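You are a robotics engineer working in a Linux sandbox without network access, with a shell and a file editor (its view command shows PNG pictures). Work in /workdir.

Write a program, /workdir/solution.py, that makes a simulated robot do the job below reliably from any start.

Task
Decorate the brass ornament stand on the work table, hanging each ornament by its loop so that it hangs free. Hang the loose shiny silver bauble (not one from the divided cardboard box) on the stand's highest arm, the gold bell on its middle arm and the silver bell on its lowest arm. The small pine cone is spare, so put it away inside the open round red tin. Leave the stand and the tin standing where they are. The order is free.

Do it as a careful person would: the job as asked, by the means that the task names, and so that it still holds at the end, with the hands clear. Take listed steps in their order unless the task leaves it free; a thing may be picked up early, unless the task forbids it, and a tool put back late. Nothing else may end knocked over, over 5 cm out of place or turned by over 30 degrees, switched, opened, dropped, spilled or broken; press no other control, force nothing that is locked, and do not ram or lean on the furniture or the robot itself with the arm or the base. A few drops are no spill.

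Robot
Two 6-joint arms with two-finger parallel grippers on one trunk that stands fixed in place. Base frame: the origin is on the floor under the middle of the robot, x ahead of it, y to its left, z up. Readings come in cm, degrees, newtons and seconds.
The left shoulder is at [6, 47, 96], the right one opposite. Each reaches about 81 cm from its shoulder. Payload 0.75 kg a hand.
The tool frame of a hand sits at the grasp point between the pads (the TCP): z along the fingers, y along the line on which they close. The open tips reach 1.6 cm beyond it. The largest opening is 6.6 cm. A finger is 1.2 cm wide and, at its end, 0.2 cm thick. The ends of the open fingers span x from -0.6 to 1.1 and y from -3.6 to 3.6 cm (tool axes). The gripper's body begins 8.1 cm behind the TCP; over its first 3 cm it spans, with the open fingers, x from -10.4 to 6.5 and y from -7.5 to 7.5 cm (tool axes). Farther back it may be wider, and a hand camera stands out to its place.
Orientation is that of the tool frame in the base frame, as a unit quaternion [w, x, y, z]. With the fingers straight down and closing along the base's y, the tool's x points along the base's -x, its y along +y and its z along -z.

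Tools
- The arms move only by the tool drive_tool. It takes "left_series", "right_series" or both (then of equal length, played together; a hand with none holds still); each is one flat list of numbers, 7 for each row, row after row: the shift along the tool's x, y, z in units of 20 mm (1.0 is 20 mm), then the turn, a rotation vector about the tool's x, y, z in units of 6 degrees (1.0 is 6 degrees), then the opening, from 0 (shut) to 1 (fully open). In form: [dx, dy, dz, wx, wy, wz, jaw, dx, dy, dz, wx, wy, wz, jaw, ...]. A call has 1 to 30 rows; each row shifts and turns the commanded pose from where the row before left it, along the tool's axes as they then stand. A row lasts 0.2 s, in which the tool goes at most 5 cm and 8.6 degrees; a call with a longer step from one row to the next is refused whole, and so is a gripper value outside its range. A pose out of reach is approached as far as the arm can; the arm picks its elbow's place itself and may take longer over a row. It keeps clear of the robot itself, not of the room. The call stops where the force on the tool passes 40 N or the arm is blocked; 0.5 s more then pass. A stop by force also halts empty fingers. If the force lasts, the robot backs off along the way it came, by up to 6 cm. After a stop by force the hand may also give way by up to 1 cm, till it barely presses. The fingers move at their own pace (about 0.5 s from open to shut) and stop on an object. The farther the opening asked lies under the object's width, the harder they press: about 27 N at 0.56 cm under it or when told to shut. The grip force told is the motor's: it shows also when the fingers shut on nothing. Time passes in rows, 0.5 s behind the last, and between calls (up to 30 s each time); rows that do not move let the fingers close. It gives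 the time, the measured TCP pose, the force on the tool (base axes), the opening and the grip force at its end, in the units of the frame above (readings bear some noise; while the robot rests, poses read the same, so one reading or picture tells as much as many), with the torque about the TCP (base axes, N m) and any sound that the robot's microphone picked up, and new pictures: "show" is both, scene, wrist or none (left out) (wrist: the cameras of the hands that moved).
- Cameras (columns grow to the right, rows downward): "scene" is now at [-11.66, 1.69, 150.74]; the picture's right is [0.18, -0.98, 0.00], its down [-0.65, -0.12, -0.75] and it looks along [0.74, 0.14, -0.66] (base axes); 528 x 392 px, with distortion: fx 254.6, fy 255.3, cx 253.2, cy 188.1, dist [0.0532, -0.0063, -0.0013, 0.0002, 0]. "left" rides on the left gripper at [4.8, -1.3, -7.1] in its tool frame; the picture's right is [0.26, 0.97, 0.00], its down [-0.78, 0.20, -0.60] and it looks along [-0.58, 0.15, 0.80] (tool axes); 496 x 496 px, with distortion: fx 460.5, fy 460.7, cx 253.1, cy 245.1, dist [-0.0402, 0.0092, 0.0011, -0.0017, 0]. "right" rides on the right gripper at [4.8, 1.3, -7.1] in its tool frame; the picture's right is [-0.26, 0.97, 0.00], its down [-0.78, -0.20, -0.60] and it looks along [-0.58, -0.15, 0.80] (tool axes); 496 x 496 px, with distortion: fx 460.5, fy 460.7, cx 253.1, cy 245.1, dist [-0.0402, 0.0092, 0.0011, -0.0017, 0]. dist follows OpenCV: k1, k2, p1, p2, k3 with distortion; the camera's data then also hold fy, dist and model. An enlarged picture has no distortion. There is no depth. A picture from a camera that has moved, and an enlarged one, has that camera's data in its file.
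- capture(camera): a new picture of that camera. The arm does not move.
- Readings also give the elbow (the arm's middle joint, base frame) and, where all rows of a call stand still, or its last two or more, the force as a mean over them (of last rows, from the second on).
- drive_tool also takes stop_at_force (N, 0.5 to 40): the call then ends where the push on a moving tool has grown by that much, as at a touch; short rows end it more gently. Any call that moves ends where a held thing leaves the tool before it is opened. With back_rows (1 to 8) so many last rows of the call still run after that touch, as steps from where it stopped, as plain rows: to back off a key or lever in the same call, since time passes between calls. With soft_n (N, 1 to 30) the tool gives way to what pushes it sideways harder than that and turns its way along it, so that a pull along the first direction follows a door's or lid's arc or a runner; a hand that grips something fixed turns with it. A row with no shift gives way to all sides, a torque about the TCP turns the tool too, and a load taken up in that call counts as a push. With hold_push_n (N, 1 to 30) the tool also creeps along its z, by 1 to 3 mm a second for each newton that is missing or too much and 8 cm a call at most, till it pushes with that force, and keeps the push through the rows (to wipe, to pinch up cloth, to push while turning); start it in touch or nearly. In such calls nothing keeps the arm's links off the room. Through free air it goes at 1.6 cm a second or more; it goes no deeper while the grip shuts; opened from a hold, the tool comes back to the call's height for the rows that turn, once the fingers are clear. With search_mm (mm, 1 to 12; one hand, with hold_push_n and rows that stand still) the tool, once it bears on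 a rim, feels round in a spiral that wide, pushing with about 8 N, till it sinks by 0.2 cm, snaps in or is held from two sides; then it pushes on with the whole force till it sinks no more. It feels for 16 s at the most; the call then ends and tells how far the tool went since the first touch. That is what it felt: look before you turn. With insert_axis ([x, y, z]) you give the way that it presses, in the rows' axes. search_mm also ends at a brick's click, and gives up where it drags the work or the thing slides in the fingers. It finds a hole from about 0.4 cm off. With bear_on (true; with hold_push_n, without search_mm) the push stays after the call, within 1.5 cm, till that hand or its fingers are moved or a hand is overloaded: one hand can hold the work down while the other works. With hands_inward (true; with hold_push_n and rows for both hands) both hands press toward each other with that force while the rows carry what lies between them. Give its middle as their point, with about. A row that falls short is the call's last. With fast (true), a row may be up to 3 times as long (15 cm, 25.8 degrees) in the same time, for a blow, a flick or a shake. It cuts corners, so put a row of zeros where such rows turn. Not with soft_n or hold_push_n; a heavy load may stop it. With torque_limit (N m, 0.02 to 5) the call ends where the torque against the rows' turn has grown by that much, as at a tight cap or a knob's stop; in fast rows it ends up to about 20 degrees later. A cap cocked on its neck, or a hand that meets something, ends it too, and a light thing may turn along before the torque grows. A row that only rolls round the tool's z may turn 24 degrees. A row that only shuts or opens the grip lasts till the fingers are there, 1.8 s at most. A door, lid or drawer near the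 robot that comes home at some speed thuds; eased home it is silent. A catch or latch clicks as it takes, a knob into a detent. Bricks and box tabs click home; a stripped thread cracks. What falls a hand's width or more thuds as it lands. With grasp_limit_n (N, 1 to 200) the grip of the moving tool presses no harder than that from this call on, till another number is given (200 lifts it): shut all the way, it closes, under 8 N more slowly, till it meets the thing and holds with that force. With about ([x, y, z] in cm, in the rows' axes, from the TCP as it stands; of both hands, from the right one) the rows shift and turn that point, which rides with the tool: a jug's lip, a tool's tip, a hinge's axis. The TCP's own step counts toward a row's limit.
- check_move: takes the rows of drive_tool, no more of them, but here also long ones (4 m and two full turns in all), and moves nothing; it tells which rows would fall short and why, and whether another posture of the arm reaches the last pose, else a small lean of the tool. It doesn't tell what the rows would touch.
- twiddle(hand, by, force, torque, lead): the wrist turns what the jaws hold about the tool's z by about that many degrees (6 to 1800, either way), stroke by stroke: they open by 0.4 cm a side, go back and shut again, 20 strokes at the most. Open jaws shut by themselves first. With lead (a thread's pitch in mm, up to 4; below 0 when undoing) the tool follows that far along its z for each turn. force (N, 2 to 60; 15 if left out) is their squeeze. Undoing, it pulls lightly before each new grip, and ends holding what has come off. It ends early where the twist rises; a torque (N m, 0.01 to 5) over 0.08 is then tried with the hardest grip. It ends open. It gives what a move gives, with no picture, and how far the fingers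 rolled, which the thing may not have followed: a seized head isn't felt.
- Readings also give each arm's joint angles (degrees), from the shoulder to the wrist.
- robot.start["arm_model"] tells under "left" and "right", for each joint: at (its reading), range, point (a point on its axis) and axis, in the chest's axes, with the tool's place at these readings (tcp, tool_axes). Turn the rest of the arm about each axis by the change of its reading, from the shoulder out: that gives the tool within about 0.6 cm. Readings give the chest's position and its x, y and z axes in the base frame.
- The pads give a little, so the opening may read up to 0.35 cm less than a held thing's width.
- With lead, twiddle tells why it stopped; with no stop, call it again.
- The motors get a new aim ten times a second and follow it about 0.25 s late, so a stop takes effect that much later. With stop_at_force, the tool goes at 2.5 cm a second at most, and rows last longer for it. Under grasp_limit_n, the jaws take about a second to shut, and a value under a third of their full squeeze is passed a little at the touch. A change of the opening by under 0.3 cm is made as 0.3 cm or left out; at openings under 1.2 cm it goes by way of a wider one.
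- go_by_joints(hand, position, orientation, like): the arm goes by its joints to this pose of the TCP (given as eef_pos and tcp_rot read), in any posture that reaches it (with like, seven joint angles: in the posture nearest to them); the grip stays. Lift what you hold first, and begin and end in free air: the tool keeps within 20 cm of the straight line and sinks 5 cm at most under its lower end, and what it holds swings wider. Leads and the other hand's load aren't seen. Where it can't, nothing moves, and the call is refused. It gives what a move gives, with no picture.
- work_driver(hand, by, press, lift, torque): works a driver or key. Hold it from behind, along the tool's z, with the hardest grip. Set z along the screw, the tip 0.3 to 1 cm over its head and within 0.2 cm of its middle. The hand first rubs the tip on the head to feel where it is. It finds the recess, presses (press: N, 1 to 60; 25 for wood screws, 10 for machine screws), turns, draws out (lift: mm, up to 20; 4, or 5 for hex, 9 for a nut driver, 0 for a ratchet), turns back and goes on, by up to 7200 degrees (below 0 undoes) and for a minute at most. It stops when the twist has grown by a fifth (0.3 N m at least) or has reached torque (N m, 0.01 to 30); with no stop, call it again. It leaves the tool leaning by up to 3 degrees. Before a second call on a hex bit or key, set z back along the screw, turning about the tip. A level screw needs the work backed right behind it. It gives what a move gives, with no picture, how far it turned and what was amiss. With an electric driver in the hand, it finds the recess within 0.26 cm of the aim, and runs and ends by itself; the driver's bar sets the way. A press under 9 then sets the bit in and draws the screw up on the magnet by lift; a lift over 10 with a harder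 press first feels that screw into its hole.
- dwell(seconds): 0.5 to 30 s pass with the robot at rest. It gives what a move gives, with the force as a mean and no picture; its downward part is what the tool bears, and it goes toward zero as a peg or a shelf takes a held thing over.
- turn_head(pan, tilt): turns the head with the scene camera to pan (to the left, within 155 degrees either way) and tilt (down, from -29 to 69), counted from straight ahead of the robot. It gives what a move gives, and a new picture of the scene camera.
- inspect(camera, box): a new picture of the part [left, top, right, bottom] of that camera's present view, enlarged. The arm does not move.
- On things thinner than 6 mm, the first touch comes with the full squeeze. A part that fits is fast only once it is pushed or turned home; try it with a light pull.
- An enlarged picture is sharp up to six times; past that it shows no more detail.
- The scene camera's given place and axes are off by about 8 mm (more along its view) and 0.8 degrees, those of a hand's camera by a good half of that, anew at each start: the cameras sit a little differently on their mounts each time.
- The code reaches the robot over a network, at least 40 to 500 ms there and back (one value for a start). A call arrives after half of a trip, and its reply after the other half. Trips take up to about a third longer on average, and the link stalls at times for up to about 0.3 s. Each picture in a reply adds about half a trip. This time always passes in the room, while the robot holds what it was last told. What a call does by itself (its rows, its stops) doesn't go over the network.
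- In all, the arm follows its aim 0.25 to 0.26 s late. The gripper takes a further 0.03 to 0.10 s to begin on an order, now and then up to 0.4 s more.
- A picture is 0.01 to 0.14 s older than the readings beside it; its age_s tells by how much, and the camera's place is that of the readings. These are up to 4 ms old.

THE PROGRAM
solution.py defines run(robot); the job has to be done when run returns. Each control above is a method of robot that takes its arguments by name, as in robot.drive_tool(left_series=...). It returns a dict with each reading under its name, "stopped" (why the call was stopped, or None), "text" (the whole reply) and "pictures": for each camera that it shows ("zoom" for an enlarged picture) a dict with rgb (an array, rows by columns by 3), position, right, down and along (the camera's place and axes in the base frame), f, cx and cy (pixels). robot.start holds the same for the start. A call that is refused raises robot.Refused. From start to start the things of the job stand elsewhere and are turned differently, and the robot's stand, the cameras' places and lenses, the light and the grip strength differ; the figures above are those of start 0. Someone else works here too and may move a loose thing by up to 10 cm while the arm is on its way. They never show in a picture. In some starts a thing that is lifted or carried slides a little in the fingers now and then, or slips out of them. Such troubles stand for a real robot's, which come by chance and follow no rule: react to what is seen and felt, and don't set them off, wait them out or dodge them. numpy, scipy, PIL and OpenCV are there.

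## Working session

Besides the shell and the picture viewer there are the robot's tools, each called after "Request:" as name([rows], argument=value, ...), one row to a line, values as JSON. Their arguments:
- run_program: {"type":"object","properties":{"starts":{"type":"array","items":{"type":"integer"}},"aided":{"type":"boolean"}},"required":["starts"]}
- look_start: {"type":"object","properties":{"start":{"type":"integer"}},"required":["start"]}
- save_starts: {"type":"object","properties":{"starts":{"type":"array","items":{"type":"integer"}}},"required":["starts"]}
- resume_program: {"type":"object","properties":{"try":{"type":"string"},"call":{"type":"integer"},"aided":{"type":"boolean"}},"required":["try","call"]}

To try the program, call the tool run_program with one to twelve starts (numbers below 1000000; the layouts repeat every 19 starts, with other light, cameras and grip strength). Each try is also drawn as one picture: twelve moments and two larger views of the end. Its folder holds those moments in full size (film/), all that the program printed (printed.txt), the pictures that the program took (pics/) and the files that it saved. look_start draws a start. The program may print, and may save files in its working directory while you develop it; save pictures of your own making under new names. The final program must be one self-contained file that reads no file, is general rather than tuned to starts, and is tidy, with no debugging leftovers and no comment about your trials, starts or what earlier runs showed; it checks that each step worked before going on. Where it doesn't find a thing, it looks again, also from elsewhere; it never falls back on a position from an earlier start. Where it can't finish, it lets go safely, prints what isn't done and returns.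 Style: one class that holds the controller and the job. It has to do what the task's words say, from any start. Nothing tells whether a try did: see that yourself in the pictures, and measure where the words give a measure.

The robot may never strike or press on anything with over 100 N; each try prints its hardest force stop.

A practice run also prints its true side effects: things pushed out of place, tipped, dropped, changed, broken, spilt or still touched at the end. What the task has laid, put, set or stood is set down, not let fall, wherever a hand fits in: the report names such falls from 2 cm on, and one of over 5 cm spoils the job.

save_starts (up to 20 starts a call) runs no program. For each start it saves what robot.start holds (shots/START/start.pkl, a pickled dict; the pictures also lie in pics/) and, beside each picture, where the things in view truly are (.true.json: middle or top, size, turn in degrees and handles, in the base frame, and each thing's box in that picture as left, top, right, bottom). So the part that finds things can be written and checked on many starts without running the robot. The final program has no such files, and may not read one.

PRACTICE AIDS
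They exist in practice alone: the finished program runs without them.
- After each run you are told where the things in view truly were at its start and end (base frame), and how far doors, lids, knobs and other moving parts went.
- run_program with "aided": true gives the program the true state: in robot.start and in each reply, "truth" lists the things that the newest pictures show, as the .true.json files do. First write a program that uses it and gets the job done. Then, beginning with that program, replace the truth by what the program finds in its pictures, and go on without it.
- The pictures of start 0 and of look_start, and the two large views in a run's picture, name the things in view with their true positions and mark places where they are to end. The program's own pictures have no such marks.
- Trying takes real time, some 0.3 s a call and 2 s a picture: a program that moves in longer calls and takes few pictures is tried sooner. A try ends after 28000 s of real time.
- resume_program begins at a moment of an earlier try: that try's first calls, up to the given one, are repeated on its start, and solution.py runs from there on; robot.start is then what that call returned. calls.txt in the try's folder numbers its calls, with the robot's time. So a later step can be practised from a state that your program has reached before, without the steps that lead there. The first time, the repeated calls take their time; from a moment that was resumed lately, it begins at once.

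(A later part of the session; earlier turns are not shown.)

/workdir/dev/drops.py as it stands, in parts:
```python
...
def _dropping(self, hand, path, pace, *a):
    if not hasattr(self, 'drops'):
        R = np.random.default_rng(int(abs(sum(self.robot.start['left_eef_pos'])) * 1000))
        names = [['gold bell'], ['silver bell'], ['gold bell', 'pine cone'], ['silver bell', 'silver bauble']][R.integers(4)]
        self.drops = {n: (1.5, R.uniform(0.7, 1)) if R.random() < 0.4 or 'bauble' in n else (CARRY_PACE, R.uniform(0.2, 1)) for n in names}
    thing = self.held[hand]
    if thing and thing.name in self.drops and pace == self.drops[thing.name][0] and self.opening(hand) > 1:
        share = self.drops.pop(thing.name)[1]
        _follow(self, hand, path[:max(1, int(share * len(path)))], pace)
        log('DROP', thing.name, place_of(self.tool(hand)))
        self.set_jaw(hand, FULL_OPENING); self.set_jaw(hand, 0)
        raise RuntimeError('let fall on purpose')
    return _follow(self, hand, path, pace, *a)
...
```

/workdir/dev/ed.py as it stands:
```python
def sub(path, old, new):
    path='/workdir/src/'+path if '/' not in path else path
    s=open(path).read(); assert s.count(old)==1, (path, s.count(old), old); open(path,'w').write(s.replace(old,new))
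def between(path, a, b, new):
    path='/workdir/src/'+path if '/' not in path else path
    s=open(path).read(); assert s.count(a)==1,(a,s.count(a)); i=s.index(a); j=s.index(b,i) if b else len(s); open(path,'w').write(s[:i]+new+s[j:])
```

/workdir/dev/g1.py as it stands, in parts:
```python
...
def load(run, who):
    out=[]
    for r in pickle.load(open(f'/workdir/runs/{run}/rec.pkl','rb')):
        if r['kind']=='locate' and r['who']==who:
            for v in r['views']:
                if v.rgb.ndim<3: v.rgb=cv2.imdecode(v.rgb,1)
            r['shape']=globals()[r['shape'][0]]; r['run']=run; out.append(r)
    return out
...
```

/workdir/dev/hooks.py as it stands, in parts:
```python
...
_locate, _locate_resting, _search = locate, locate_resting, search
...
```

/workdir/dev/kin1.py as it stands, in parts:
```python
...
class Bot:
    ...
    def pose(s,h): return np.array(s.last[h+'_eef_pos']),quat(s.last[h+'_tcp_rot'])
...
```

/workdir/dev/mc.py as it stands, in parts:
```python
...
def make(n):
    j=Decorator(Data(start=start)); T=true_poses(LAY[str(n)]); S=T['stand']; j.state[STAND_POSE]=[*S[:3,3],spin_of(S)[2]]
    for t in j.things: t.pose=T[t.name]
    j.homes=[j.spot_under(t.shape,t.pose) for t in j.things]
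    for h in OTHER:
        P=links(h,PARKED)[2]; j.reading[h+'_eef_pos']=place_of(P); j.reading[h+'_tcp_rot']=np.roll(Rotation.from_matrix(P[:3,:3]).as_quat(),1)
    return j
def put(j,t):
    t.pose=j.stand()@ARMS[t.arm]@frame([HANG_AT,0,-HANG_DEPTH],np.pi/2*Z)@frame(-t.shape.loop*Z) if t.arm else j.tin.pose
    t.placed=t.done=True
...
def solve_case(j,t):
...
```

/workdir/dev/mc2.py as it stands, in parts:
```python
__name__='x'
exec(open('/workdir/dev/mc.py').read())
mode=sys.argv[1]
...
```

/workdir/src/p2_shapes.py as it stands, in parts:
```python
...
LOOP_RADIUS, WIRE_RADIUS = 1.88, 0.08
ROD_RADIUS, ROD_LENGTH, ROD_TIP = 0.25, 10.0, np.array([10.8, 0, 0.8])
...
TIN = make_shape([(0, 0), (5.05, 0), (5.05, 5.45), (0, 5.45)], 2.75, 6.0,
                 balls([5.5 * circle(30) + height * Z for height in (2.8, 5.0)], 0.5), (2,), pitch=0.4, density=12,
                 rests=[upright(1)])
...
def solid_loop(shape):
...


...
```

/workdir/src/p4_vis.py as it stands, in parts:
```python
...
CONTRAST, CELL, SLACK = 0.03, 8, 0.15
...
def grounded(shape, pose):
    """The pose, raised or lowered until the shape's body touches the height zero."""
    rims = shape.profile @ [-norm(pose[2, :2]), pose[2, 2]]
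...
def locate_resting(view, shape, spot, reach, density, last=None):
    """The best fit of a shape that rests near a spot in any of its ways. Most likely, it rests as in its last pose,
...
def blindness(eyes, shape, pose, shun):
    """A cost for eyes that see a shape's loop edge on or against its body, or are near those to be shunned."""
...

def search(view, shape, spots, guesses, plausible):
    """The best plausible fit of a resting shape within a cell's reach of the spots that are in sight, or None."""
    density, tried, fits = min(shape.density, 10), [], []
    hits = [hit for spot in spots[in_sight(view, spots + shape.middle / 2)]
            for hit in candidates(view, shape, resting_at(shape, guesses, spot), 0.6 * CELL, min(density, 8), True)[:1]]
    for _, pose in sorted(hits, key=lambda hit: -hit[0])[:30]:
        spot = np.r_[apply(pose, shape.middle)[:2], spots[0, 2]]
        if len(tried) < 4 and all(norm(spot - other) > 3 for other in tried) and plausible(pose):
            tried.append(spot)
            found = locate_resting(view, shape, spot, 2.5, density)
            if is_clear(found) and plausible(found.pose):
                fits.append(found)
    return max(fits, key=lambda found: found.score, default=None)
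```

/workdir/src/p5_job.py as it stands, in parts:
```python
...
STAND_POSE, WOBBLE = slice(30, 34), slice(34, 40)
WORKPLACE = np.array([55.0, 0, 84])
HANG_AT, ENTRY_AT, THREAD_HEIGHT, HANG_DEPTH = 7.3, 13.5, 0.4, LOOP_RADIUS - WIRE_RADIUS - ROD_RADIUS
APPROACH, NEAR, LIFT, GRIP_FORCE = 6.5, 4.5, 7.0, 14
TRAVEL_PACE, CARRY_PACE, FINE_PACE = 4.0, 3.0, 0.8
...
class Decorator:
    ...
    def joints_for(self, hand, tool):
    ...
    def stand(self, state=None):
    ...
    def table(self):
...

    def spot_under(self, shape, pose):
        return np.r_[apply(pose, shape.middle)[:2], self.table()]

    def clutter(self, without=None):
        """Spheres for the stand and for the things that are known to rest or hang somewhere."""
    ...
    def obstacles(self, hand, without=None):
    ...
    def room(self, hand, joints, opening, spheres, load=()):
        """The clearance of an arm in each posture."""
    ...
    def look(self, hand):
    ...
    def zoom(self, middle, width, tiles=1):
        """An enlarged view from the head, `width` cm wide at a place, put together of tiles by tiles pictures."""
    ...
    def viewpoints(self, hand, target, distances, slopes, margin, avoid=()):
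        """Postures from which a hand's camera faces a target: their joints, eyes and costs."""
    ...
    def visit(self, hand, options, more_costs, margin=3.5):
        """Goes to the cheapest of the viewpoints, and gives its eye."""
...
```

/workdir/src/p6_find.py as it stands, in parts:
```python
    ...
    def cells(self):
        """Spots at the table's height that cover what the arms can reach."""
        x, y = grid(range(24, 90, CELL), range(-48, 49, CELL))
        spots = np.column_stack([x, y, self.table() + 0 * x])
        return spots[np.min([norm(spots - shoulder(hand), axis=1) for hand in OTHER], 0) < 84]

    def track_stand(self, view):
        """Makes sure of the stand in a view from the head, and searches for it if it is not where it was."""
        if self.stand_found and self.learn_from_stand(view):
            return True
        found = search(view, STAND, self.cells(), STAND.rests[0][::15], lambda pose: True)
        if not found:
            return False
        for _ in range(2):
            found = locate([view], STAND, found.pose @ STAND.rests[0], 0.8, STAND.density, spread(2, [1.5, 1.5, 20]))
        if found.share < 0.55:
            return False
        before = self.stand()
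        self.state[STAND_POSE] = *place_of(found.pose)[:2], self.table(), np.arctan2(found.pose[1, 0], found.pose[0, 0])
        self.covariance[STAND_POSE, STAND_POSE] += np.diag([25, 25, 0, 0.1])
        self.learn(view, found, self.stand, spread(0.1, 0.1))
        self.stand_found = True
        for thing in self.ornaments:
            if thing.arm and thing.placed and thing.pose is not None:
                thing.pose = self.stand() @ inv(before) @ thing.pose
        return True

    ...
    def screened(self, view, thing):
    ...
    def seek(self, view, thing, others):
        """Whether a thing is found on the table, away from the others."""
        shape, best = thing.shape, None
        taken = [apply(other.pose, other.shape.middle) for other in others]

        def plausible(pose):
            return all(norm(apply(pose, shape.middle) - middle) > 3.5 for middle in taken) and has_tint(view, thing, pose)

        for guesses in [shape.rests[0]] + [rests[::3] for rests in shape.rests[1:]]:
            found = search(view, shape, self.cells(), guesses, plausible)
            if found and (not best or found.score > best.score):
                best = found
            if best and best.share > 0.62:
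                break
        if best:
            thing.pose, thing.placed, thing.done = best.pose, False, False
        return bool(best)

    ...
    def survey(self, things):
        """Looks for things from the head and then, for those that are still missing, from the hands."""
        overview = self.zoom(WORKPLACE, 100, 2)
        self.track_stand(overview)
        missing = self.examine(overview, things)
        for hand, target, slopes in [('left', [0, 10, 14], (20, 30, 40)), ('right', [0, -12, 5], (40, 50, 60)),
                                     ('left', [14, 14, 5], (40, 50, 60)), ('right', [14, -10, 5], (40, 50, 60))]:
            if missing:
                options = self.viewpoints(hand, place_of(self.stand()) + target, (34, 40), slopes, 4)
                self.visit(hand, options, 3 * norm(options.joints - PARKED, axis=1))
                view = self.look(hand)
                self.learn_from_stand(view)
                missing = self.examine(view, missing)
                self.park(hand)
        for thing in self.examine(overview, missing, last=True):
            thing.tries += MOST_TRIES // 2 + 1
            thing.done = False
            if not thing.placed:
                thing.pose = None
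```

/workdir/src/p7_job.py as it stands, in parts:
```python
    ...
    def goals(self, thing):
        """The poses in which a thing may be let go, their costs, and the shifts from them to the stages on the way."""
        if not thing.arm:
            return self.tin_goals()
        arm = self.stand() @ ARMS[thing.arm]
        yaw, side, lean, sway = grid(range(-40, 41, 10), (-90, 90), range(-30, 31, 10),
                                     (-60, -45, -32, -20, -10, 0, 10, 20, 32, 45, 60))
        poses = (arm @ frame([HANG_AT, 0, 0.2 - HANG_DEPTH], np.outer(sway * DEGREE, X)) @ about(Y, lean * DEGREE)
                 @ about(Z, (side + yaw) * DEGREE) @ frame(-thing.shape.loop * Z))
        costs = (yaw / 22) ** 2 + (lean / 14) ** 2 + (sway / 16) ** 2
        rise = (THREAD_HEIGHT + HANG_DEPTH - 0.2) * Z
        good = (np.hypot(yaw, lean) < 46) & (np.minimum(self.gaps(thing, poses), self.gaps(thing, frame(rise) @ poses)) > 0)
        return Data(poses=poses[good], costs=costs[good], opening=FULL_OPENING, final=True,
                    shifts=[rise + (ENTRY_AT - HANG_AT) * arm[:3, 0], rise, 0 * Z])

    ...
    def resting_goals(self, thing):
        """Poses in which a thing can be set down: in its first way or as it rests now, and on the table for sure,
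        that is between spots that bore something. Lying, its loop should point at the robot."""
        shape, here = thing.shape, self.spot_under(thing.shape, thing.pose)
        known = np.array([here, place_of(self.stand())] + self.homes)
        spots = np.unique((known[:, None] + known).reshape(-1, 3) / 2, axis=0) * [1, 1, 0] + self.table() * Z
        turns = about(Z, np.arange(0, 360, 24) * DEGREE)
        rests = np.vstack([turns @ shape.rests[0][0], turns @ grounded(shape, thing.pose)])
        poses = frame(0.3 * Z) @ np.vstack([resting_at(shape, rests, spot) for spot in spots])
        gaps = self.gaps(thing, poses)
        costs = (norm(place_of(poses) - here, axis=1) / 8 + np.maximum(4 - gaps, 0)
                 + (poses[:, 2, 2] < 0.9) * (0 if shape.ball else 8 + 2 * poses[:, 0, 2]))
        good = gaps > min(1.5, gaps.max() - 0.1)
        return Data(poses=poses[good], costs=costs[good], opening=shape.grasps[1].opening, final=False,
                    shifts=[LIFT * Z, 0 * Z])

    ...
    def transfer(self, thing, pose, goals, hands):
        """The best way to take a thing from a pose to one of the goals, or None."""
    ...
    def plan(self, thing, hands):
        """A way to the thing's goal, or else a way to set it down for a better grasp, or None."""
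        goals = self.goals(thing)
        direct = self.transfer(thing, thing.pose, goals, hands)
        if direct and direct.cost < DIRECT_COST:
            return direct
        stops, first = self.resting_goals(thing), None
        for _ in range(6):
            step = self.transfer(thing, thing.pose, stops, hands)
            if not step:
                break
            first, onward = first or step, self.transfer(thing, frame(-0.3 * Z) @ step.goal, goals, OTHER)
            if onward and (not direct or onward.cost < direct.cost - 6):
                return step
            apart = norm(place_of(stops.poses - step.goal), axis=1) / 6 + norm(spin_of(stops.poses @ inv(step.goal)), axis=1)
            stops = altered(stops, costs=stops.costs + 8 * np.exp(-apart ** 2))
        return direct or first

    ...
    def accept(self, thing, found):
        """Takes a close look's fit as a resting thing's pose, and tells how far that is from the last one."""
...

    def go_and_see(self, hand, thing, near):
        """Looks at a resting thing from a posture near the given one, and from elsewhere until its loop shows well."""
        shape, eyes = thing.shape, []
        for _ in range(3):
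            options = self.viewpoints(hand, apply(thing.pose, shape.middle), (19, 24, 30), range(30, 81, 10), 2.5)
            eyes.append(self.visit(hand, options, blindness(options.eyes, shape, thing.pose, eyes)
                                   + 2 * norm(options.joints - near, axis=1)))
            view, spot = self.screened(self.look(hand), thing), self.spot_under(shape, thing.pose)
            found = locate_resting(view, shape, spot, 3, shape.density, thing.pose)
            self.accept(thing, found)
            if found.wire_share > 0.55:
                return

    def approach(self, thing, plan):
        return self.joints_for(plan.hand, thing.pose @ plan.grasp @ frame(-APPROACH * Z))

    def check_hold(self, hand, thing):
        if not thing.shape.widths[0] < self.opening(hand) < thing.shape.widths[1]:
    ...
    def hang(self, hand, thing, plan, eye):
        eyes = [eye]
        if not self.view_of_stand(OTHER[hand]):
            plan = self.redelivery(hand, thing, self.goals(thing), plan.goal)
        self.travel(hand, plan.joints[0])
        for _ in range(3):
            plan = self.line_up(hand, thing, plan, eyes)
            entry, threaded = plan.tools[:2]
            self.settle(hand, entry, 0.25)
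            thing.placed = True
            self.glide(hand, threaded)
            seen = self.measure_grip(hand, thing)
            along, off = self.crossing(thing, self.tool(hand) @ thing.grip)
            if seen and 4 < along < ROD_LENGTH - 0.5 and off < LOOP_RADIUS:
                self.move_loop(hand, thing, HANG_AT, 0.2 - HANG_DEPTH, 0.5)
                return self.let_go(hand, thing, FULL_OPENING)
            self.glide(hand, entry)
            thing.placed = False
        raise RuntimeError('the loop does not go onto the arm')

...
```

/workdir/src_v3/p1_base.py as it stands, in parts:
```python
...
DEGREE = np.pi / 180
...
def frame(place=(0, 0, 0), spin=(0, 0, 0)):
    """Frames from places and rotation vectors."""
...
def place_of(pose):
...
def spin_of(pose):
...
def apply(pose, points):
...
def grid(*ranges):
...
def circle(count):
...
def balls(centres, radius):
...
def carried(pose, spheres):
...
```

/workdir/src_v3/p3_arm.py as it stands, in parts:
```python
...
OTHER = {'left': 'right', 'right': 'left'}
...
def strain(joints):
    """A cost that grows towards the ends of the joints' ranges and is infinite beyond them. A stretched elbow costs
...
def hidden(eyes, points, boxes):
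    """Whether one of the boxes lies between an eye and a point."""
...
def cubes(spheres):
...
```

View /workdir/v/a.png

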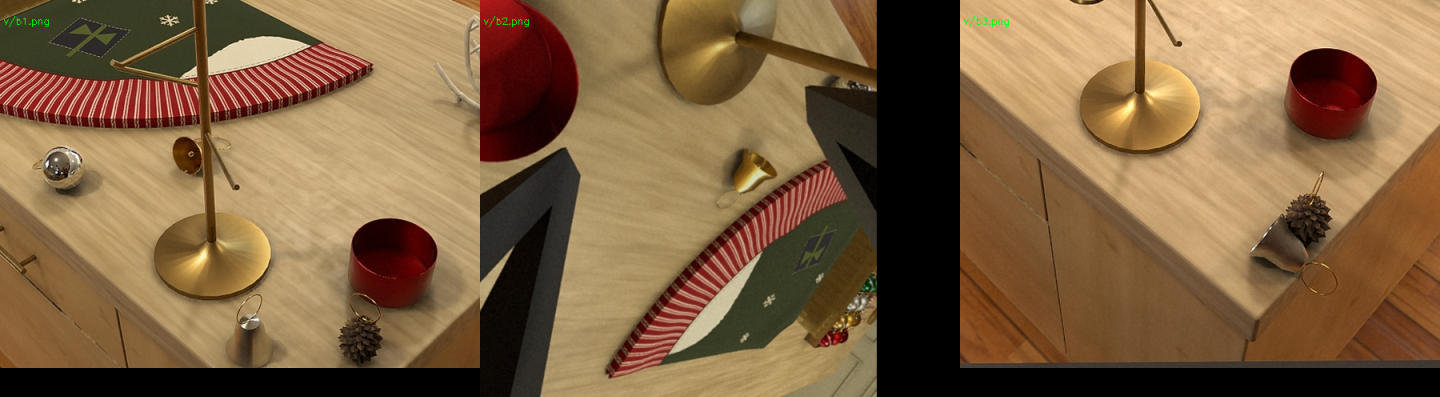

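View /workdir/v/b.png

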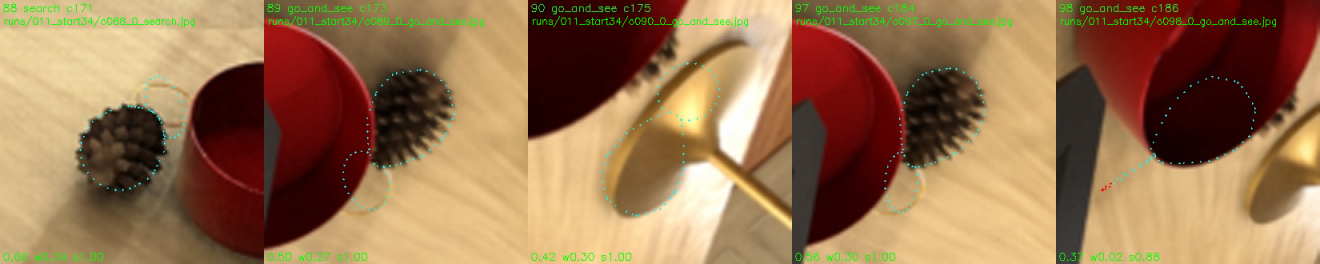

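```bash
cd /workdir; grep -E "learn (scene|right) True" runs/011_start22/log.txt | tail -2 | cut -c1-200; grep -E "plan silver bell" runs/011_start22/log.txt | tail -2;  grep -E "learn (scene|right) True" runs/011_start34/log.txt | tail -1 | cut -c1-200; grep -E "plan pine" runs/011_start34/log.txt | tail -3 | cut -c1-200; cat > /tmp/a.py <<'EOF'
import sys; sys.argv=['x']; __name__='x'
exec(open('/workdir/dev/mc.py').read())
def case_from(run,who,name,layout,which=-1):
    rec=[r for r in pickle.load(open(f'/workdir/runs/{run}/rec.pkl','rb')) if r['kind']=='locate']
    r=[r for r in rec if r['who']==who][which]; j=make(layout); S=r['stand']; j.state[STAND_POSE]=[*S[:3,3],spin_of(S)[2]]
    j.tin.pose=[q for q in rec if q['shape']==['TIN'] and q['n']<r['n']][-1]['pose']
    t=[t for t in j.things if t.name==name][0]
    for o in j.ornaments:
        if o is not t: put(j,o)
    t.pose=r['pose']; return j,t
def diag(j,t):
    print(t.name,place_of(t.pose),t.pose[:3,2],t.pose[:3,1],'table',j.table())
    loop=carried(t.pose, solid_loop(t.shape)-[0,0,0,.5])
    for kind in t.shape.grasps:
        for h in OTHER:
            tools=t.pose@kind.poses; st=[tools@frame(-APPROACH*Z),tools,frame(LIFT*Z)@tools]
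            q=np.stack([j.joints_for(h,s) for s in st],1); ok=np.isfinite(strain(q).max(1))&(np.ptp(q,axis=1).max(1)<45*DEGREE)
            far=balls([0,0,500],1); r0=j.room(h,q[ok,1],kind.opening,far) if ok.any() else np.zeros(0)
            r1=j.room(h,q[ok,1],kind.opening,j.obstacles(h,t)) if ok.any() else r0
            r2=j.room(h,q[ok,1],kind.opening,np.vstack([j.obstacles(h,t),loop])) if ok.any() else r0
            print('  ',kind.opening,h,'ik',ok.sum(),'table',(r0>.3).sum(),'obst',(r1>.3).sum(),'loop',(r2>.3).sum(),'max',r0.max(initial=-9).round(2),r1.max(initial=-9).round(2))
    print(solve_case(j,t)[0])
if len(sys.argv)==1:
    diag(*case_from('011_start22','go_and_see','silver bell',3))
    diag(*case_from('011_start34','search','pine cone',15))
EOF
cp /tmp/a.py dev/mc3.py; OMP_NUM_THREADS=1 timeout 300 python3 dev/mc3.py
```

```text
 595.0 c211   learn scene True offs  mount [ 0.94 -0.14 -0.54  0.11  0.16 -0.15] stand [ 54.19  -0.88  76.12 135.32]
 611.9 c218   learn scene True offs  mount [ 0.94 -0.14 -0.54  0.11  0.16 -0.16] stand [ 54.19  -0.88  76.12 135.32]
 595.0 c211 plan silver bell right True cost 11.9 | pick head -19 pitch 85 yz -0.09 xz -0.03 | goal head -15 pitch -0 yz -0.04 xz 1.00 tilt 14 yaw 29 hold [0.6 0.3 2.7] q [ 52.  27. 109.  -8.  45.   4.] [ 67.  57.  66. -95.  86. -56.] cpu 0.2
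 604.0 c213 plan silver bell NONE [ 34.64 -13.85  78.04] [-0.57 -0.77 -0.28]
 743.6 c245   learn scene True offs  mount [0.18 0.62 0.2  0.34 1.14 0.62] stand [ 56.52   1.51  76.04 134.75]
 705.1 c225 plan pine cone NONE [ 49.82 -15.5   78.92] [ 0.81 -0.55 -0.2 ]
 705.1 c229 plan pine cone NONE [ 50.29 -15.6   78.93] [ 0.78 -0.57 -0.24]
 727.4 c238 plan pine cone NONE [ 50.49 -15.64  78.81] [ 0.77 -0.58 -0.26]
silver bell [ 34.6 -13.9  78. ] [-0.6 -0.8 -0.3] [-0.8  0.5  0.3] table 76.11702192711022
   6.6 left ik 43 table 0 obst 0 loop 0 max -8.82 -8.82
   6.6 right ik 379 table 0 obst 0 loop 0 max -4.64 -4.64
   5.2 left ik 92 table 0 obst 0 loop 0 max -4.86 -4.86
   5.2 right ik 509 table 0 obst 0 loop 0 max -1.26 -1.26
   5.8 left ik 384 table 0 obst 0 loop 0 max -3.26 -3.26
   5.8 right ik 1995 table 0 obst 0 loop 0 max -0.88 -0.88
X
pine cone [ 50.3 -15.6  79. ] [ 0.8 -0.6 -0.2] [-0.3 -0.7  0.7] table 76.04347831298392
   6.6 left ik 0 table 0 obst 0 loop 0 max -9.0 -9.0
   6.6 right ik 179 table 17 obst 0 loop 0 max 1.55 0.01
   6.0 left ik 0 table 0 obst 0 loop 0 max -9.0 -9.0
   6.0 right ik 1296 table 242 obst 0 loop 0 max 2.64 -0.02
X
```

```bash
cd /workdir; cat > /tmp/e1.py <<'EOF'
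import sys; sys.path.insert(0,'/workdir/dev')
from ed import *
sub('p2_shapes.py', "balls([5.5 * circle(30) + height * Z for height in (2.8, 5.0)], 0.5)", "balls([5.1 * circle(40) + height * Z for height in (2.8, 5.3)], 0.15)")
P='p5_job.py'
sub(P, '''    def spot_under(self, shape, pose):
        return np.r_[apply(pose, shape.middle)[:2], self.table()]
''', '''    def ground(self, places):
        """The spots below places, on the table or on the foot of the stand."""
        foot = np.interp(norm(places[..., :2] - place_of(self.stand())[:2], axis=-1), (1.6, 6, 9), (1.8, 1, 0))
        return places * [1, 1, 0] + np.multiply.outer(self.table() + foot, Z)

    def spot_under(self, shape, pose):
        return self.ground(apply(pose, shape.middle))
''')
sub(P, "HANG_AT, ENTRY_AT, THREAD_HEIGHT, HANG_DEPTH = 7.3, 13.5, 0.4, LOOP_RADIUS - WIRE_RADIUS - ROD_RADIUS\n", "HANG_AT, ENTRY_AT, HANG_DEPTH = 7.3, 13.5, LOOP_RADIUS - WIRE_RADIUS - ROD_RADIUS\nTHREAD_HEIGHT, RELEASE_HEIGHT = 0.4, 0.5 - HANG_DEPTH\n")
P='p6_find.py'
sub(P, '''        """Spots at the table's height that cover what the arms can reach."""
        x, y = grid(range(24, 90, CELL), range(-48, 49, CELL))
        spots = np.column_stack([x, y, self.table() + 0 * x])
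''', '''        """Spots at the table's height that cover what the arms can reach."""
        spots = grid(range(24, 90, CELL), range(-48, 49, CELL), [self.table()]).T
''')
sub(P, "found = search(view, shape, self.cells(), guesses, plausible)", "found = search(view, shape, self.cells(), guesses, plausible, self.ground)")
sub(P, "STAND.rests[0][::15], lambda pose: True)", "STAND.rests[0][::15], lambda pose: True, lambda spot: spot)")
P='p4_vis.py'
sub(P, "def search(view, shape, spots, guesses, plausible):", "def search(view, shape, spots, guesses, plausible, ground):")
sub(P, "            found = locate_resting(view, shape, spot, 2.5, density)", "            found = locate_resting(view, shape, ground(spot), 2.5, density)")
P='p7_job.py'
sub(P, "frame([HANG_AT, 0, 0.2 - HANG_DEPTH], ", "frame([HANG_AT, 0, RELEASE_HEIGHT], ")
sub(P, "(THREAD_HEIGHT + HANG_DEPTH - 0.2) * Z", "(THREAD_HEIGHT - RELEASE_HEIGHT) * Z")
sub(P, "HANG_AT, 0.2 - HANG_DEPTH, 0.5)", "HANG_AT, RELEASE_HEIGHT, 0.5)")
sub(P, '''        goals = self.goals(thing)
        direct = self.transfer(thing, thing.pose, goals, hands)
''', '''        goals, on_table = self.goals(thing), frame(self.table() * Z) @ grounded(thing.shape, thing.pose)
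        pose = on_table if on_table[2, 3] > thing.pose[2, 3] else thing.pose
        direct = self.transfer(thing, pose, goals, hands)
''')
sub(P, "            step = self.transfer(thing, thing.pose, stops, hands)", "            step = self.transfer(thing, pose, stops, hands)")
sub(P, "        spots = np.unique((known[:, None] + known).reshape(-1, 3) / 2, axis=0) * [1, 1, 0] + self.table() * Z", "        spots = self.ground(np.unique((known[:, None] + known).reshape(-1, 3) / 2, axis=0))")
between(P, "    def go_and_see(", "    def approach(", '''    def go_and_see(self, hand, thing, near):
        """Looks at a resting thing from a posture near the given one, and from elsewhere until it shows well."""
        shape, eyes, fits, screens = thing.shape, [], [], cubes(self.clutter(thing) + [0, 0, 0, 0.2])
        for _ in range(3):
            options = self.viewpoints(hand, apply(thing.pose, shape.middle), (19, 24, 30), range(30, 81, 10), 2.5)
            marks = apply(thing.pose, np.vstack([shape.solid, solid_loop(shape)[::3]])[:, :3])
            costs = (blindness(options.eyes, shape, thing.pose, eyes) + 2 * norm(options.joints - near, axis=1)
                     + 12 * hidden(options.eyes[:, None], marks[None], screens).mean(1))
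            eyes.append(self.visit(hand, options, costs))
            view, spot = self.screened(self.look(hand), thing), self.spot_under(shape, thing.pose)
            fits.append(locate_resting(view, shape, spot, 3, shape.density, thing.pose))
            found = max(fits, key=lambda each: each.score)
            self.accept(thing, found)
            if found.wire_share > 0.55 or not thing.arm and found.share > 0.55:
                return

''')
H='/workdir/dev/hooks.py'
sub(H, "def search(view, shape, spots, guesses, plausible):\n    r = _search(view, shape, spots, guesses, plausible)", "def search(view, shape, spots, *a):\n    r = _search(view, shape, spots, *a)")
EOF
python3 /tmp/e1.py; dev/build.sh hooks; OMP_NUM_THREADS=1 timeout 300 python3 dev/mc3.py | grep -v "^  "; OMP_NUM_THREADS=1 timeout 250 python3 dev/mock2.py 4; grep -n "let_go\|stand \[" runs/010_start25/log.txt | awk '/let_go/{print $2,$3,$4,$5,$6,$7} /stand/{s=$0; sub(/.*stand/,"",s); printf "%s %s;", $2, s}' | tr -s ' ' | cut -c1-700
```

```text
1642 solution.py
silver bell [ 34.6 -13.9  78. ] [-0.6 -0.8 -0.3] [-0.8  0.5  0.3] table 76.11702192711022
r11 
pine cone [ 50.3 -15.6  79. ] [ 0.8 -0.6 -0.2] [-0.3 -0.7  0.7] table 76.04347831298392
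r25 r10 r5 
mock 4 calls 115 pics 35 sim s 297 cpu 19.3 []
4.9 [ 50.36 -4.78 76.52 135.03];37.8 [ 50.36 -4.78 76.52 135.03];37.8 [ 50.33 -5.29 76.44 134.92];42.9 [ 50.34 -5.29 76.44 134.91];42.9 [ 50.47 -5.36 75.97 134.67];47.6 [ 50.47 -5.36 75.97 134.69];47.6 [ 50.53 -5.4 75.96 134.67];60.5 [ 50.53 -5.4 75.96 134.67];60.5 [ 50.9 -4.99 75.99 135.02];66.4 [ 50.89 -4.99 75.99 135. ];66.4 [ 50.79 -5.05 75.87 134.89];71.6 [ 50.78 -5.05 75.86 134.89];71.6 [ 50.74 -5.08 75.87 134.82];78.9 [ 50.74 -5.08 75.87 134.83];114.4 [ 50.62 -5.14 75.83 134.65];119.3 [ 50.6 -5.13 75.82 134.58];123.7 [ 50.59 -5.13 75.81 134.54];128.7 [ 50.58 -5.12 75.8 134.52];132.5 c48 let_go left gold bell
153.4 [ 50.58 -5.12 75.8 134.52];186.9 [ 50.59 -5.11 75.81 134.52];204.0 [ 50.59 -5.11 75.82 134.53];207.9 [ 50.59 -5.1 75.82 134.52];212.9 [ 50.6 -5.1 75.83 134.52];216.2 c79 let_go left silver bauble
240.1 [ 50.6 -5.1 75.83 134.52];276.4 [ 50.55 -5.04 75.83 134.6 ];278.9 [ 50.53 -5.03 75.83 134.62];281.8 [ 50.52 -5.03 75.84 134.64];288.7 [ 50.49 -5. 75.83 134.68];291.7 c109 let_go right silver bell
313.2 [ 50.5 -5. 75.83 134.63];362.0 c137 let_go right pine cone
378.9 [ 50.51 -5.01 75.83 134.59];378.9 [ 50.51 -5.01 75.83 134.56];386.2 [ 50.51 -5. 75.85 134.51];
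```

```bash
cd /workdir; cat > /tmp/e1.py <<'EOF'
import sys; sys.path.insert(0,'/workdir/dev')
from ed import *
sub('p6_find.py', '''        overview = self.zoom(WORKPLACE, 100, 2)
        self.track_stand(overview)
''', '''        overview = self.zoom(WORKPLACE, 100, 2)
        self.covariance[STAND_POSE, STAND_POSE] += np.diag(NUDGE ** 2)
        self.track_stand(overview)
''')
sub('p5_job.py', "WORKPLACE = np.array([55.0, 0, 84])\n", "WORKPLACE, NUDGE = np.array([55.0, 0, 84]), np.array([0.15, 0.15, 0, DEGREE])\n")
EOF
python3 /tmp/e1.py; dev/build.sh hooks
```

```text
1643 solution.py
```

Request:
run_program(starts=[38,39,40,41,42,43,44,45,46,47,48,49], aided=true)

```text
start 38: the program ran to its end; ended at 418 s after 151 calls; force stops 0; side effects: none; picture: runs/012_start38/film.png
truly, at the start (base frame, cm): shiny silver bauble middle [69.3, 21.3, 78.1], turned 135.0 degrees; top arm of the stand top [48.8, 3.5, 109.2], turned -135.0 degrees; gold bell ornament middle [56.9, 15.7, 80.6], turned 132.0 degrees; middle arm of the stand top [56.1, 5.2, 102.2], turned 160.0 degrees; silver bell ornament middle [38.9, -6.4, 80.6], turned 135.0 degrees; low arm of the stand top [47.2, -3.8, 96.2], turned -70.0 degrees; pine cone ornament middle [36.3, -13.1, 81.0], turned -46.0 degrees; round tin middle [59.0, -19.5, 78.7], turned -41.0 degrees; brass ornament stand middle [52.5, -0.2, 95.2], turned -45.0 degrees
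truly, at the end (base frame, cm): shiny silver bauble middle [48.3, 3.7, 104.2], turned 54.0 degrees; top arm of the stand top [48.5, 3.6, 109.2], turned -133.0 degrees; gold bell ornament middle [55.7, 5.2, 98.0], turned 160.0 degrees; middle arm of the stand top [55.7, 5.4, 102.2], turned 162.0 degrees; silver bell ornament middle [47.2, -3.7, 92.0], turned 140.0 degrees; low arm of the stand top [47.0, -3.8, 96.2], turned -68.0 degrees; pine cone ornament middle [58.9, -19.6, 81.4], turned -97.0 degrees; round tin middle [59.0, -19.5, 78.7], turned -41.0 degrees
truly, parts that move: right back drawer slides from 0 (shut) to 320 (open) mm: 0 at the start, 0 to 0 on the way, 0 at the end

start 39: the program ran to its end; ended at 479 s after 187 calls; force stops 0; side effects: none; picture: runs/012_start39/film.png
truly, at the start (base frame, cm): shiny silver bauble middle [76.4, 28.3, 78.1], turned 135.0 degrees; top arm of the stand top [55.9, 10.6, 109.2], turned -135.0 degrees; gold bell ornament middle [69.2, 18.5, 80.6], turned 126.0 degrees; middle arm of the stand top [63.2, 12.2, 102.2], turned 160.0 degrees; silver bell ornament middle [46.0, 0.7, 80.6], turned 135.0 degrees; low arm of the stand top [54.2, 3.3, 96.2], turned -70.0 degrees; pine cone ornament middle [48.5, -7.6, 81.0], turned -40.0 degrees; round tin middle [68.0, -15.4, 78.7], turned 118.0 degrees
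truly, at the end (base frame, cm): shiny silver bauble middle [55.6, 10.9, 104.2], turned 46.0 degrees; top arm of the stand top [55.9, 10.6, 109.2], turned -135.0 degrees; gold bell ornament middle [63.0, 11.8, 98.0], turned 117.0 degrees; middle arm of the stand top [63.2, 12.2, 102.2], turned 160.0 degrees; silver bell ornament middle [53.9, 3.2, 92.0], turned 121.0 degrees; low arm of the stand top [54.2, 3.3, 96.2], turned -70.0 degrees; pine cone ornament middle [67.9, -15.4, 81.4], turned -120.0 degrees; round tin middle [68.0, -15.4, 78.7], turned 119.0 degrees
truly, parts that move: right back drawer slides from 0 (shut) to 320 (open) mm: 0 at the start, 0 to 0 on the way, 0 at the end
gold bell: its place is out of reach with this grip

start 40: the program ran to its end; ended at 406 s after 156 calls; force stops 0; side effects: none; picture: runs/012_start40/film.png
truly, at the start (base frame, cm): shiny silver bauble middle [76.4, 28.3, 78.1], turned 135.0 degrees; top arm of the stand top [55.9, 10.6, 109.2], turned -135.0 degrees; gold bell ornament middle [65.1, 19.8, 80.6], turned 135.0 degrees; middle arm of the stand top [63.2, 12.2, 102.2], turned 160.0 degrees; silver bell ornament middle [48.1, -2.0, 80.6], turned -50.0 degrees; low arm of the stand top [54.2, 3.3, 96.2], turned -70.0 degrees; pine cone ornament middle [43.8, -9.9, 81.0], turned 135.0 degrees; round tin middle [56.7, -21.8, 78.7], turned 140.0 degrees
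truly, at the end (base frame, cm): shiny silver bauble middle [55.4, 11.0, 104.2], turned 50.0 degrees; top arm of the stand top [55.8, 10.6, 109.2], turned -135.0 degrees; gold bell ornament middle [63.0, 11.6, 98.0], turned 128.0 degrees; middle arm of the stand top [63.2, 12.3, 102.2], turned 160.0 degrees; silver bell ornament middle [53.9, 3.2, 92.0], turned -46.0 degrees; low arm of the stand top [54.2, 3.3, 96.2], turned -70.0 degrees; pine cone ornament middle [56.7, -21.8, 81.4], turned 122.0 degrees; round tin middle [56.7, -21.8, 78.7], turned 140.0 degrees
truly, parts that move: right back drawer slides from 0 (shut) to 320 (open) mm: 0 at the start, 0 to 0 on the way, 0 at the end

start 41: the program ran to its end; ended at 393 s after 147 calls; force stops 0; side effects: none; picture: runs/012_start41/film.png
truly, at the start (base frame, cm): shiny silver bauble middle [69.3, 21.3, 78.1], turned 135.0 degrees; top arm of the stand top [48.8, 3.5, 109.2], turned -135.0 degrees; gold bell ornament middle [58.0, 12.7, 80.6], turned 135.0 degrees; middle arm of the stand top [56.1, 5.2, 102.2], turned 160.0 degrees; silver bell ornament middle [39.2, -8.4, 80.6], turned -116.0 degrees; low arm of the stand top [47.2, -3.8, 96.2], turned -70.0 degrees; pine cone ornament middle [35.9, -17.0, 81.0], turned -51.0 degrees; round tin middle [53.3, -24.6, 78.7], turned -95.0 degrees
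truly, at the end (base frame, cm): shiny silver bauble middle [48.5, 3.7, 104.2], turned 45.0 degrees; top arm of the stand top [48.6, 3.5, 109.2], turned -134.0 degrees; gold bell ornament middle [55.9, 5.2, 98.0], turned 149.0 degrees; middle arm of the stand top [55.9, 5.3, 102.2], turned 161.0 degrees; silver bell ornament middle [47.8, -3.5, 92.0], turned -62.0 degrees; low arm of the stand top [47.1, -3.8, 96.2], turned -69.0 degrees; pine cone ornament middle [53.1, -24.1, 81.4], turned -78.0 degrees; round tin middle [53.3, -24.6, 78.7], turned -95.0 degrees
truly, parts that move: right back drawer slides from 0 (shut) to 320 (open) mm: 0 at the start, 0 to 0 on the way, 0 at the end

start 42: the program ran to its end; ended at 584 s after 189 calls; force stops 0; side effects: none; picture: runs/012_start42/film.png
truly, at the start (base frame, cm): shiny silver bauble middle [72.9, 24.8, 78.1], turned 135.0 degrees; top arm of the stand top [52.3, 7.1, 109.2], turned -135.0 degrees; gold bell ornament middle [64.7, 15.9, 80.6], turned -50.0 degrees; middle arm of the stand top [59.7, 8.7, 102.2], turned 160.0 degrees; silver bell ornament middle [44.1, -6.2, 80.6], turned 169.0 degrees; low arm of the stand top [50.7, -0.3, 96.2], turned -70.0 degrees; pine cone ornament middle [40.3, -13.4, 81.0], turned 135.0 degrees; round tin middle [51.3, -21.0, 78.7], turned 50.0 degrees
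truly, at the end (base frame, cm): shiny silver bauble middle [52.0, 7.1, 104.3], turned 28.0 degrees; top arm of the stand top [52.0, 7.1, 109.2], turned -133.0 degrees; gold bell ornament middle [59.2, 8.5, 98.0], turned -53.0 degrees; middle arm of the stand top [59.3, 8.9, 102.2], turned 162.0 degrees; silver bell ornament middle [50.3, -0.4, 92.0], turned -85.0 degrees; low arm of the stand top [50.5, -0.3, 96.2], turned -68.0 degrees; pine cone ornament middle [51.3, -20.9, 81.4], turned 109.0 degrees; round tin middle [51.3, -21.0, 78.7], turned 50.0 degrees
truly, parts that move: right back drawer slides from 0 (shut) to 320 (open) mm: 0 at the start, 0 to 0 on the way, 0 at the end
silver bauble: the silver bauble is not where it was
silver bauble: the silver bauble is not where it was

start 43: the program ran to its end; ended at 546 s after 202 calls; force stops 0; side effects: none; picture: runs/012_start43/film.png
truly, at the start (base frame, cm): shiny silver bauble middle [69.3, 21.3, 78.1], turned 135.0 degrees; top arm of the stand top [48.8, 3.5, 109.2], turned -135.0 degrees; gold bell ornament middle [58.0, 12.7, 80.6], turned 135.0 degrees; middle arm of the stand top [56.1, 5.2, 102.2], turned 160.0 degrees; silver bell ornament middle [38.5, -7.2, 80.6], turned 68.0 degrees; low arm of the stand top [47.2, -3.8, 96.2], turned -70.0 degrees; pine cone ornament middle [34.9, -14.4, 81.0], turned -133.0 degrees; round tin middle [47.7, -24.0, 78.7], turned 11.0 degrees
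truly, at the end (base frame, cm): shiny silver bauble middle [48.8, 3.6, 104.2], turned 60.0 degrees; top arm of the stand top [48.8, 3.5, 109.2], turned -135.0 degrees; gold bell ornament middle [56.2, 5.4, 98.0], turned 140.0 degrees; middle arm of the stand top [56.1, 5.2, 102.2], turned 160.0 degrees; silver bell ornament middle [47.4, -3.7, 92.0], turned -57.0 degrees; low arm of the stand top [47.2, -3.8, 96.2], turned -70.0 degrees; pine cone ornament middle [48.0, -24.0, 81.4], turned -140.0 degrees; round tin middle [47.7, -24.0, 78.7], turned 11.0 degrees
truly, parts that move: right back drawer slides from 0 (shut) to 320 (open) mm: 0 at the start, 0 to 0 on the way, 0 at the end
silver bell: the loop does not go onto the arm
silver bell: the silver bell is not where it was

start 44: the program ran to its end; ended at 433 s after 142 calls; force stops 0; side effects: none; picture: runs/012_start44/film.png
truly, at the start (base frame, cm): shiny silver bauble middle [65.8, 17.7, 78.1], turned 135.0 degrees; top arm of the stand top [45.3, 0.0, 109.2], turned -135.0 degrees; gold bell ornament middle [54.4, 9.2, 80.6], turned 135.0 degrees; middle arm of the stand top [52.6, 1.6, 102.2], turned 160.0 degrees; silver bell ornament middle [35.4, -9.9, 80.6], turned 135.0 degrees; low arm of the stand top [43.6, -7.3, 96.2], turned -70.0 degrees; pine cone ornament middle [30.5, -19.0, 81.0], turned -37.0 degrees; round tin middle [43.1, -26.0, 78.7], turned -7.0 degrees; brass ornament stand middle [49.0, -3.7, 95.2], turned -45.0 degrees
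truly, at the end (base frame, cm): shiny silver bauble middle [44.8, 0.5, 104.2], turned 47.0 degrees; top arm of the stand top [45.3, 0.0, 109.2], turned -135.0 degrees; gold bell ornament middle [52.5, 1.4, 98.0], turned 139.0 degrees; middle arm of the stand top [52.6, 1.6, 102.2], turned 160.0 degrees; silver bell ornament middle [43.5, -7.4, 92.0], turned 137.0 degrees; low arm of the stand top [43.6, -7.3, 96.2], turned -70.0 degrees; pine cone ornament middle [43.1, -26.4, 81.4], turned -61.0 degrees; round tin middle [43.1, -26.0, 78.7], turned -7.0 degrees
truly, parts that move: right back drawer slides from 0 (shut) to 320 (open) mm: 0 at the start, 0 to 0 on the way, 0 at the end

start 45: the program ran to its end; ended at 397 s after 151 calls; force stops 0; side effects: none; picture: runs/012_start45/film.png
truly, at the start (base frame, cm): shiny silver bauble middle [76.4, 28.3, 78.1], turned 135.0 degrees; top arm of the stand top [55.9, 10.6, 109.2], turned -135.0 degrees; gold bell ornament middle [65.1, 19.8, 80.6], turned 135.0 degrees; middle arm of the stand top [63.2, 12.2, 102.2], turned 160.0 degrees; silver bell ornament middle [45.8, -1.1, 80.6], turned -170.0 degrees; low arm of the stand top [54.2, 3.3, 96.2], turned -70.0 degrees; pine cone ornament middle [42.0, -9.1, 81.0], turned -30.0 degrees; round tin middle [65.1, -22.3, 78.7], turned 35.0 degrees
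truly, at the end (base frame, cm): shiny silver bauble middle [55.8, 10.4, 104.2], turned 53.0 degrees; top arm of the stand top [55.6, 10.6, 109.2], turned -134.0 degrees; gold bell ornament middle [62.5, 11.0, 98.0], turned 138.0 degrees; middle arm of the stand top [62.9, 12.3, 102.2], turned 161.0 degrees; silver bell ornament middle [54.2, 3.2, 92.0], turned -98.0 degrees; low arm of the stand top [54.1, 3.2, 96.2], turned -69.0 degrees; pine cone ornament middle [64.9, -22.4, 81.4], turned -42.0 degrees; round tin middle [65.1, -22.3, 78.7], turned 35.0 degrees
truly, parts that move: right back drawer slides from 0 (shut) to 320 (open) mm: 0 at the start, 0 to 0 on the way, 0 at the end

start 46: the program ran to its end; ended at 574 s after 203 calls; force stops 0; side effects: none; picture: runs/012_start46/film.png
truly, at the start (base frame, cm): shiny silver bauble middle [76.4, 28.3, 78.1], turned 135.0 degrees; top arm of the stand top [55.9, 10.6, 109.2], turned -135.0 degrees; gold bell ornament middle [65.1, 22.6, 80.6], turned -129.0 degrees; middle arm of the stand top [63.2, 12.2, 102.2], turned 160.0 degrees; silver bell ornament middle [46.0, 0.7, 80.6], turned 135.0 degrees; low arm of the stand top [54.2, 3.3, 96.2], turned -70.0 degrees; pine cone ornament middle [48.2, -6.9, 81.0], turned -119.0 degrees; round tin middle [65.3, -16.8, 78.7], turned 83.0 degrees
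truly, at the end (base frame, cm): shiny silver bauble middle [55.5, 11.0, 104.2], turned 40.0 degrees; top arm of the stand top [55.8, 10.6, 109.2], turned -135.0 degrees; gold bell ornament middle [63.2, 12.5, 98.0], turned 178.0 degrees; middle arm of the stand top [63.2, 12.3, 102.2], turned 160.0 degrees; silver bell ornament middle [53.7, 3.0, 92.0], turned 111.0 degrees; low arm of the stand top [54.2, 3.3, 96.2], turned -70.0 degrees; pine cone ornament middle [64.9, -17.1, 81.4], turned -159.0 degrees; round tin middle [65.3, -16.8, 78.7], turned 83.0 degrees
truly, parts that move: right back drawer slides from 0 (shut) to 320 (open) mm: 0 at the start, 0 to 0 on the way, 0 at the end
gold bell: the left arm stopped: stopped in row 9 (left hand): the held thing left the tool; the commanded pose is now the measured one
pine cone: the right arm stopped: stopped in row 6 (right hand): the held thing left the tool; the commanded pose is now the measured one

start 47: the program ran to its end; ended at 438 s after 156 calls; force stops 0; side effects: none; picture: runs/012_start47/film.png
truly, at the start (base frame, cm): shiny silver bauble middle [69.3, 21.3, 78.1], turned 135.0 degrees; top arm of the stand top [48.8, 3.5, 109.2], turned -135.0 degrees; gold bell ornament middle [58.0, 12.7, 80.6], turned 135.0 degrees; middle arm of the stand top [56.1, 5.2, 102.2], turned 160.0 degrees; silver bell ornament middle [39.0, -8.6, 80.6], turned 29.0 degrees; low arm of the stand top [47.2, -3.8, 96.2], turned -70.0 degrees; pine cone ornament middle [35.4, -15.0, 81.0], turned -49.0 degrees; round tin middle [55.6, -20.6, 78.7], turned 53.0 degrees
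truly, at the end (base frame, cm): shiny silver bauble middle [48.2, 4.0, 104.3], turned 27.0 degrees; top arm of the stand top [48.8, 3.5, 109.2], turned -135.0 degrees; gold bell ornament middle [56.0, 4.9, 98.0], turned 141.0 degrees; middle arm of the stand top [56.1, 5.2, 102.2], turned 160.0 degrees; silver bell ornament middle [47.4, -3.7, 92.0], turned -63.0 degrees; low arm of the stand top [47.2, -3.8, 96.2], turned -70.0 degrees; pine cone ornament middle [55.7, -20.1, 81.4], turned -78.0 degrees; round tin middle [55.6, -20.6, 78.7], turned 53.0 degrees
truly, parts that move: right back drawer slides from 0 (shut) to 320 (open) mm: 0 at the start, 0 to 0 on the way, 0 at the end
silver bell: the silver bell is not where it was

start 48: the program ran to its end; ended at 410 s after 153 calls; force stops 0; side effects: none; picture: runs/012_start48/film.png
truly, at the start (base frame, cm): shiny silver bauble middle [76.4, 28.3, 78.1], turned 135.0 degrees; top arm of the stand top [55.9, 10.6, 109.2], turned -135.0 degrees; gold bell ornament middle [66.4, 20.3, 80.6], turned 126.0 degrees; middle arm of the stand top [63.2, 12.2, 102.2], turned 160.0 degrees; silver bell ornament middle [47.3, -3.3, 80.6], turned -123.0 degrees; low arm of the stand top [54.2, 3.3, 96.2], turned -70.0 degrees; pine cone ornament middle [47.9, -14.4, 81.0], turned 142.0 degrees; round tin middle [59.4, -23.8, 78.7], turned 70.0 degrees
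truly, at the end (base frame, cm): shiny silver bauble middle [55.5, 10.8, 104.2], turned 53.0 degrees; top arm of the stand top [55.7, 10.6, 109.2], turned -134.0 degrees; gold bell ornament middle [62.8, 11.6, 98.0], turned 125.0 degrees; middle arm of the stand top [63.0, 12.3, 102.2], turned 161.0 degrees; silver bell ornament middle [54.2, 3.2, 92.0], turned -64.0 degrees; low arm of the stand top [54.2, 3.2, 96.2], turned -69.0 degrees; pine cone ornament middle [59.2, -23.9, 81.4], turned 103.0 degrees; round tin middle [59.4, -23.8, 78.7], turned 70.0 degrees
truly, parts that move: right back drawer slides from 0 (shut) to 320 (open) mm: 0 at the start, 0 to 0 on the way, 0 at the end

start 49: the program ran to its end; ended at 410 s after 157 calls; force stops 0; side effects: none; picture: runs/012_start49/film.png
truly, at the start (base frame, cm): shiny silver bauble middle [76.4, 28.3, 78.1], turned 135.0 degrees; top arm of the stand top [55.9, 10.6, 109.2], turned -135.0 degrees; gold bell ornament middle [65.8, 21.8, 80.6], turned 43.0 degrees; middle arm of the stand top [63.2, 12.2, 102.2], turned 160.0 degrees; silver bell ornament middle [46.0, 0.7, 80.6], turned 135.0 degrees; low arm of the stand top [54.2, 3.3, 96.2], turned -70.0 degrees; pine cone ornament middle [44.6, -8.1, 81.0], turned 65.0 degrees; round tin middle [57.5, -23.0, 78.7], turned -173.0 degrees
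truly, at the end (base frame, cm): shiny silver bauble middle [55.7, 10.7, 104.2], turned 53.0 degrees; top arm of the stand top [55.8, 10.6, 109.2], turned -135.0 degrees; gold bell ornament middle [63.0, 11.7, 98.0], turned -34.0 degrees; middle arm of the stand top [63.2, 12.3, 102.2], turned 160.0 degrees; silver bell ornament middle [53.8, 3.1, 92.0], turned 139.0 degrees; low arm of the stand top [54.2, 3.3, 96.2], turned -70.0 degrees; pine cone ornament middle [57.2, -23.0, 81.4], turned 41.0 degrees; round tin middle [57.5, -23.0, 78.7], turned -173.0 degrees
truly, parts that move: right back drawer slides from 0 (shut) to 320 (open) mm: 0 at the start, 0 to 0 on the way, 0 at the end
```

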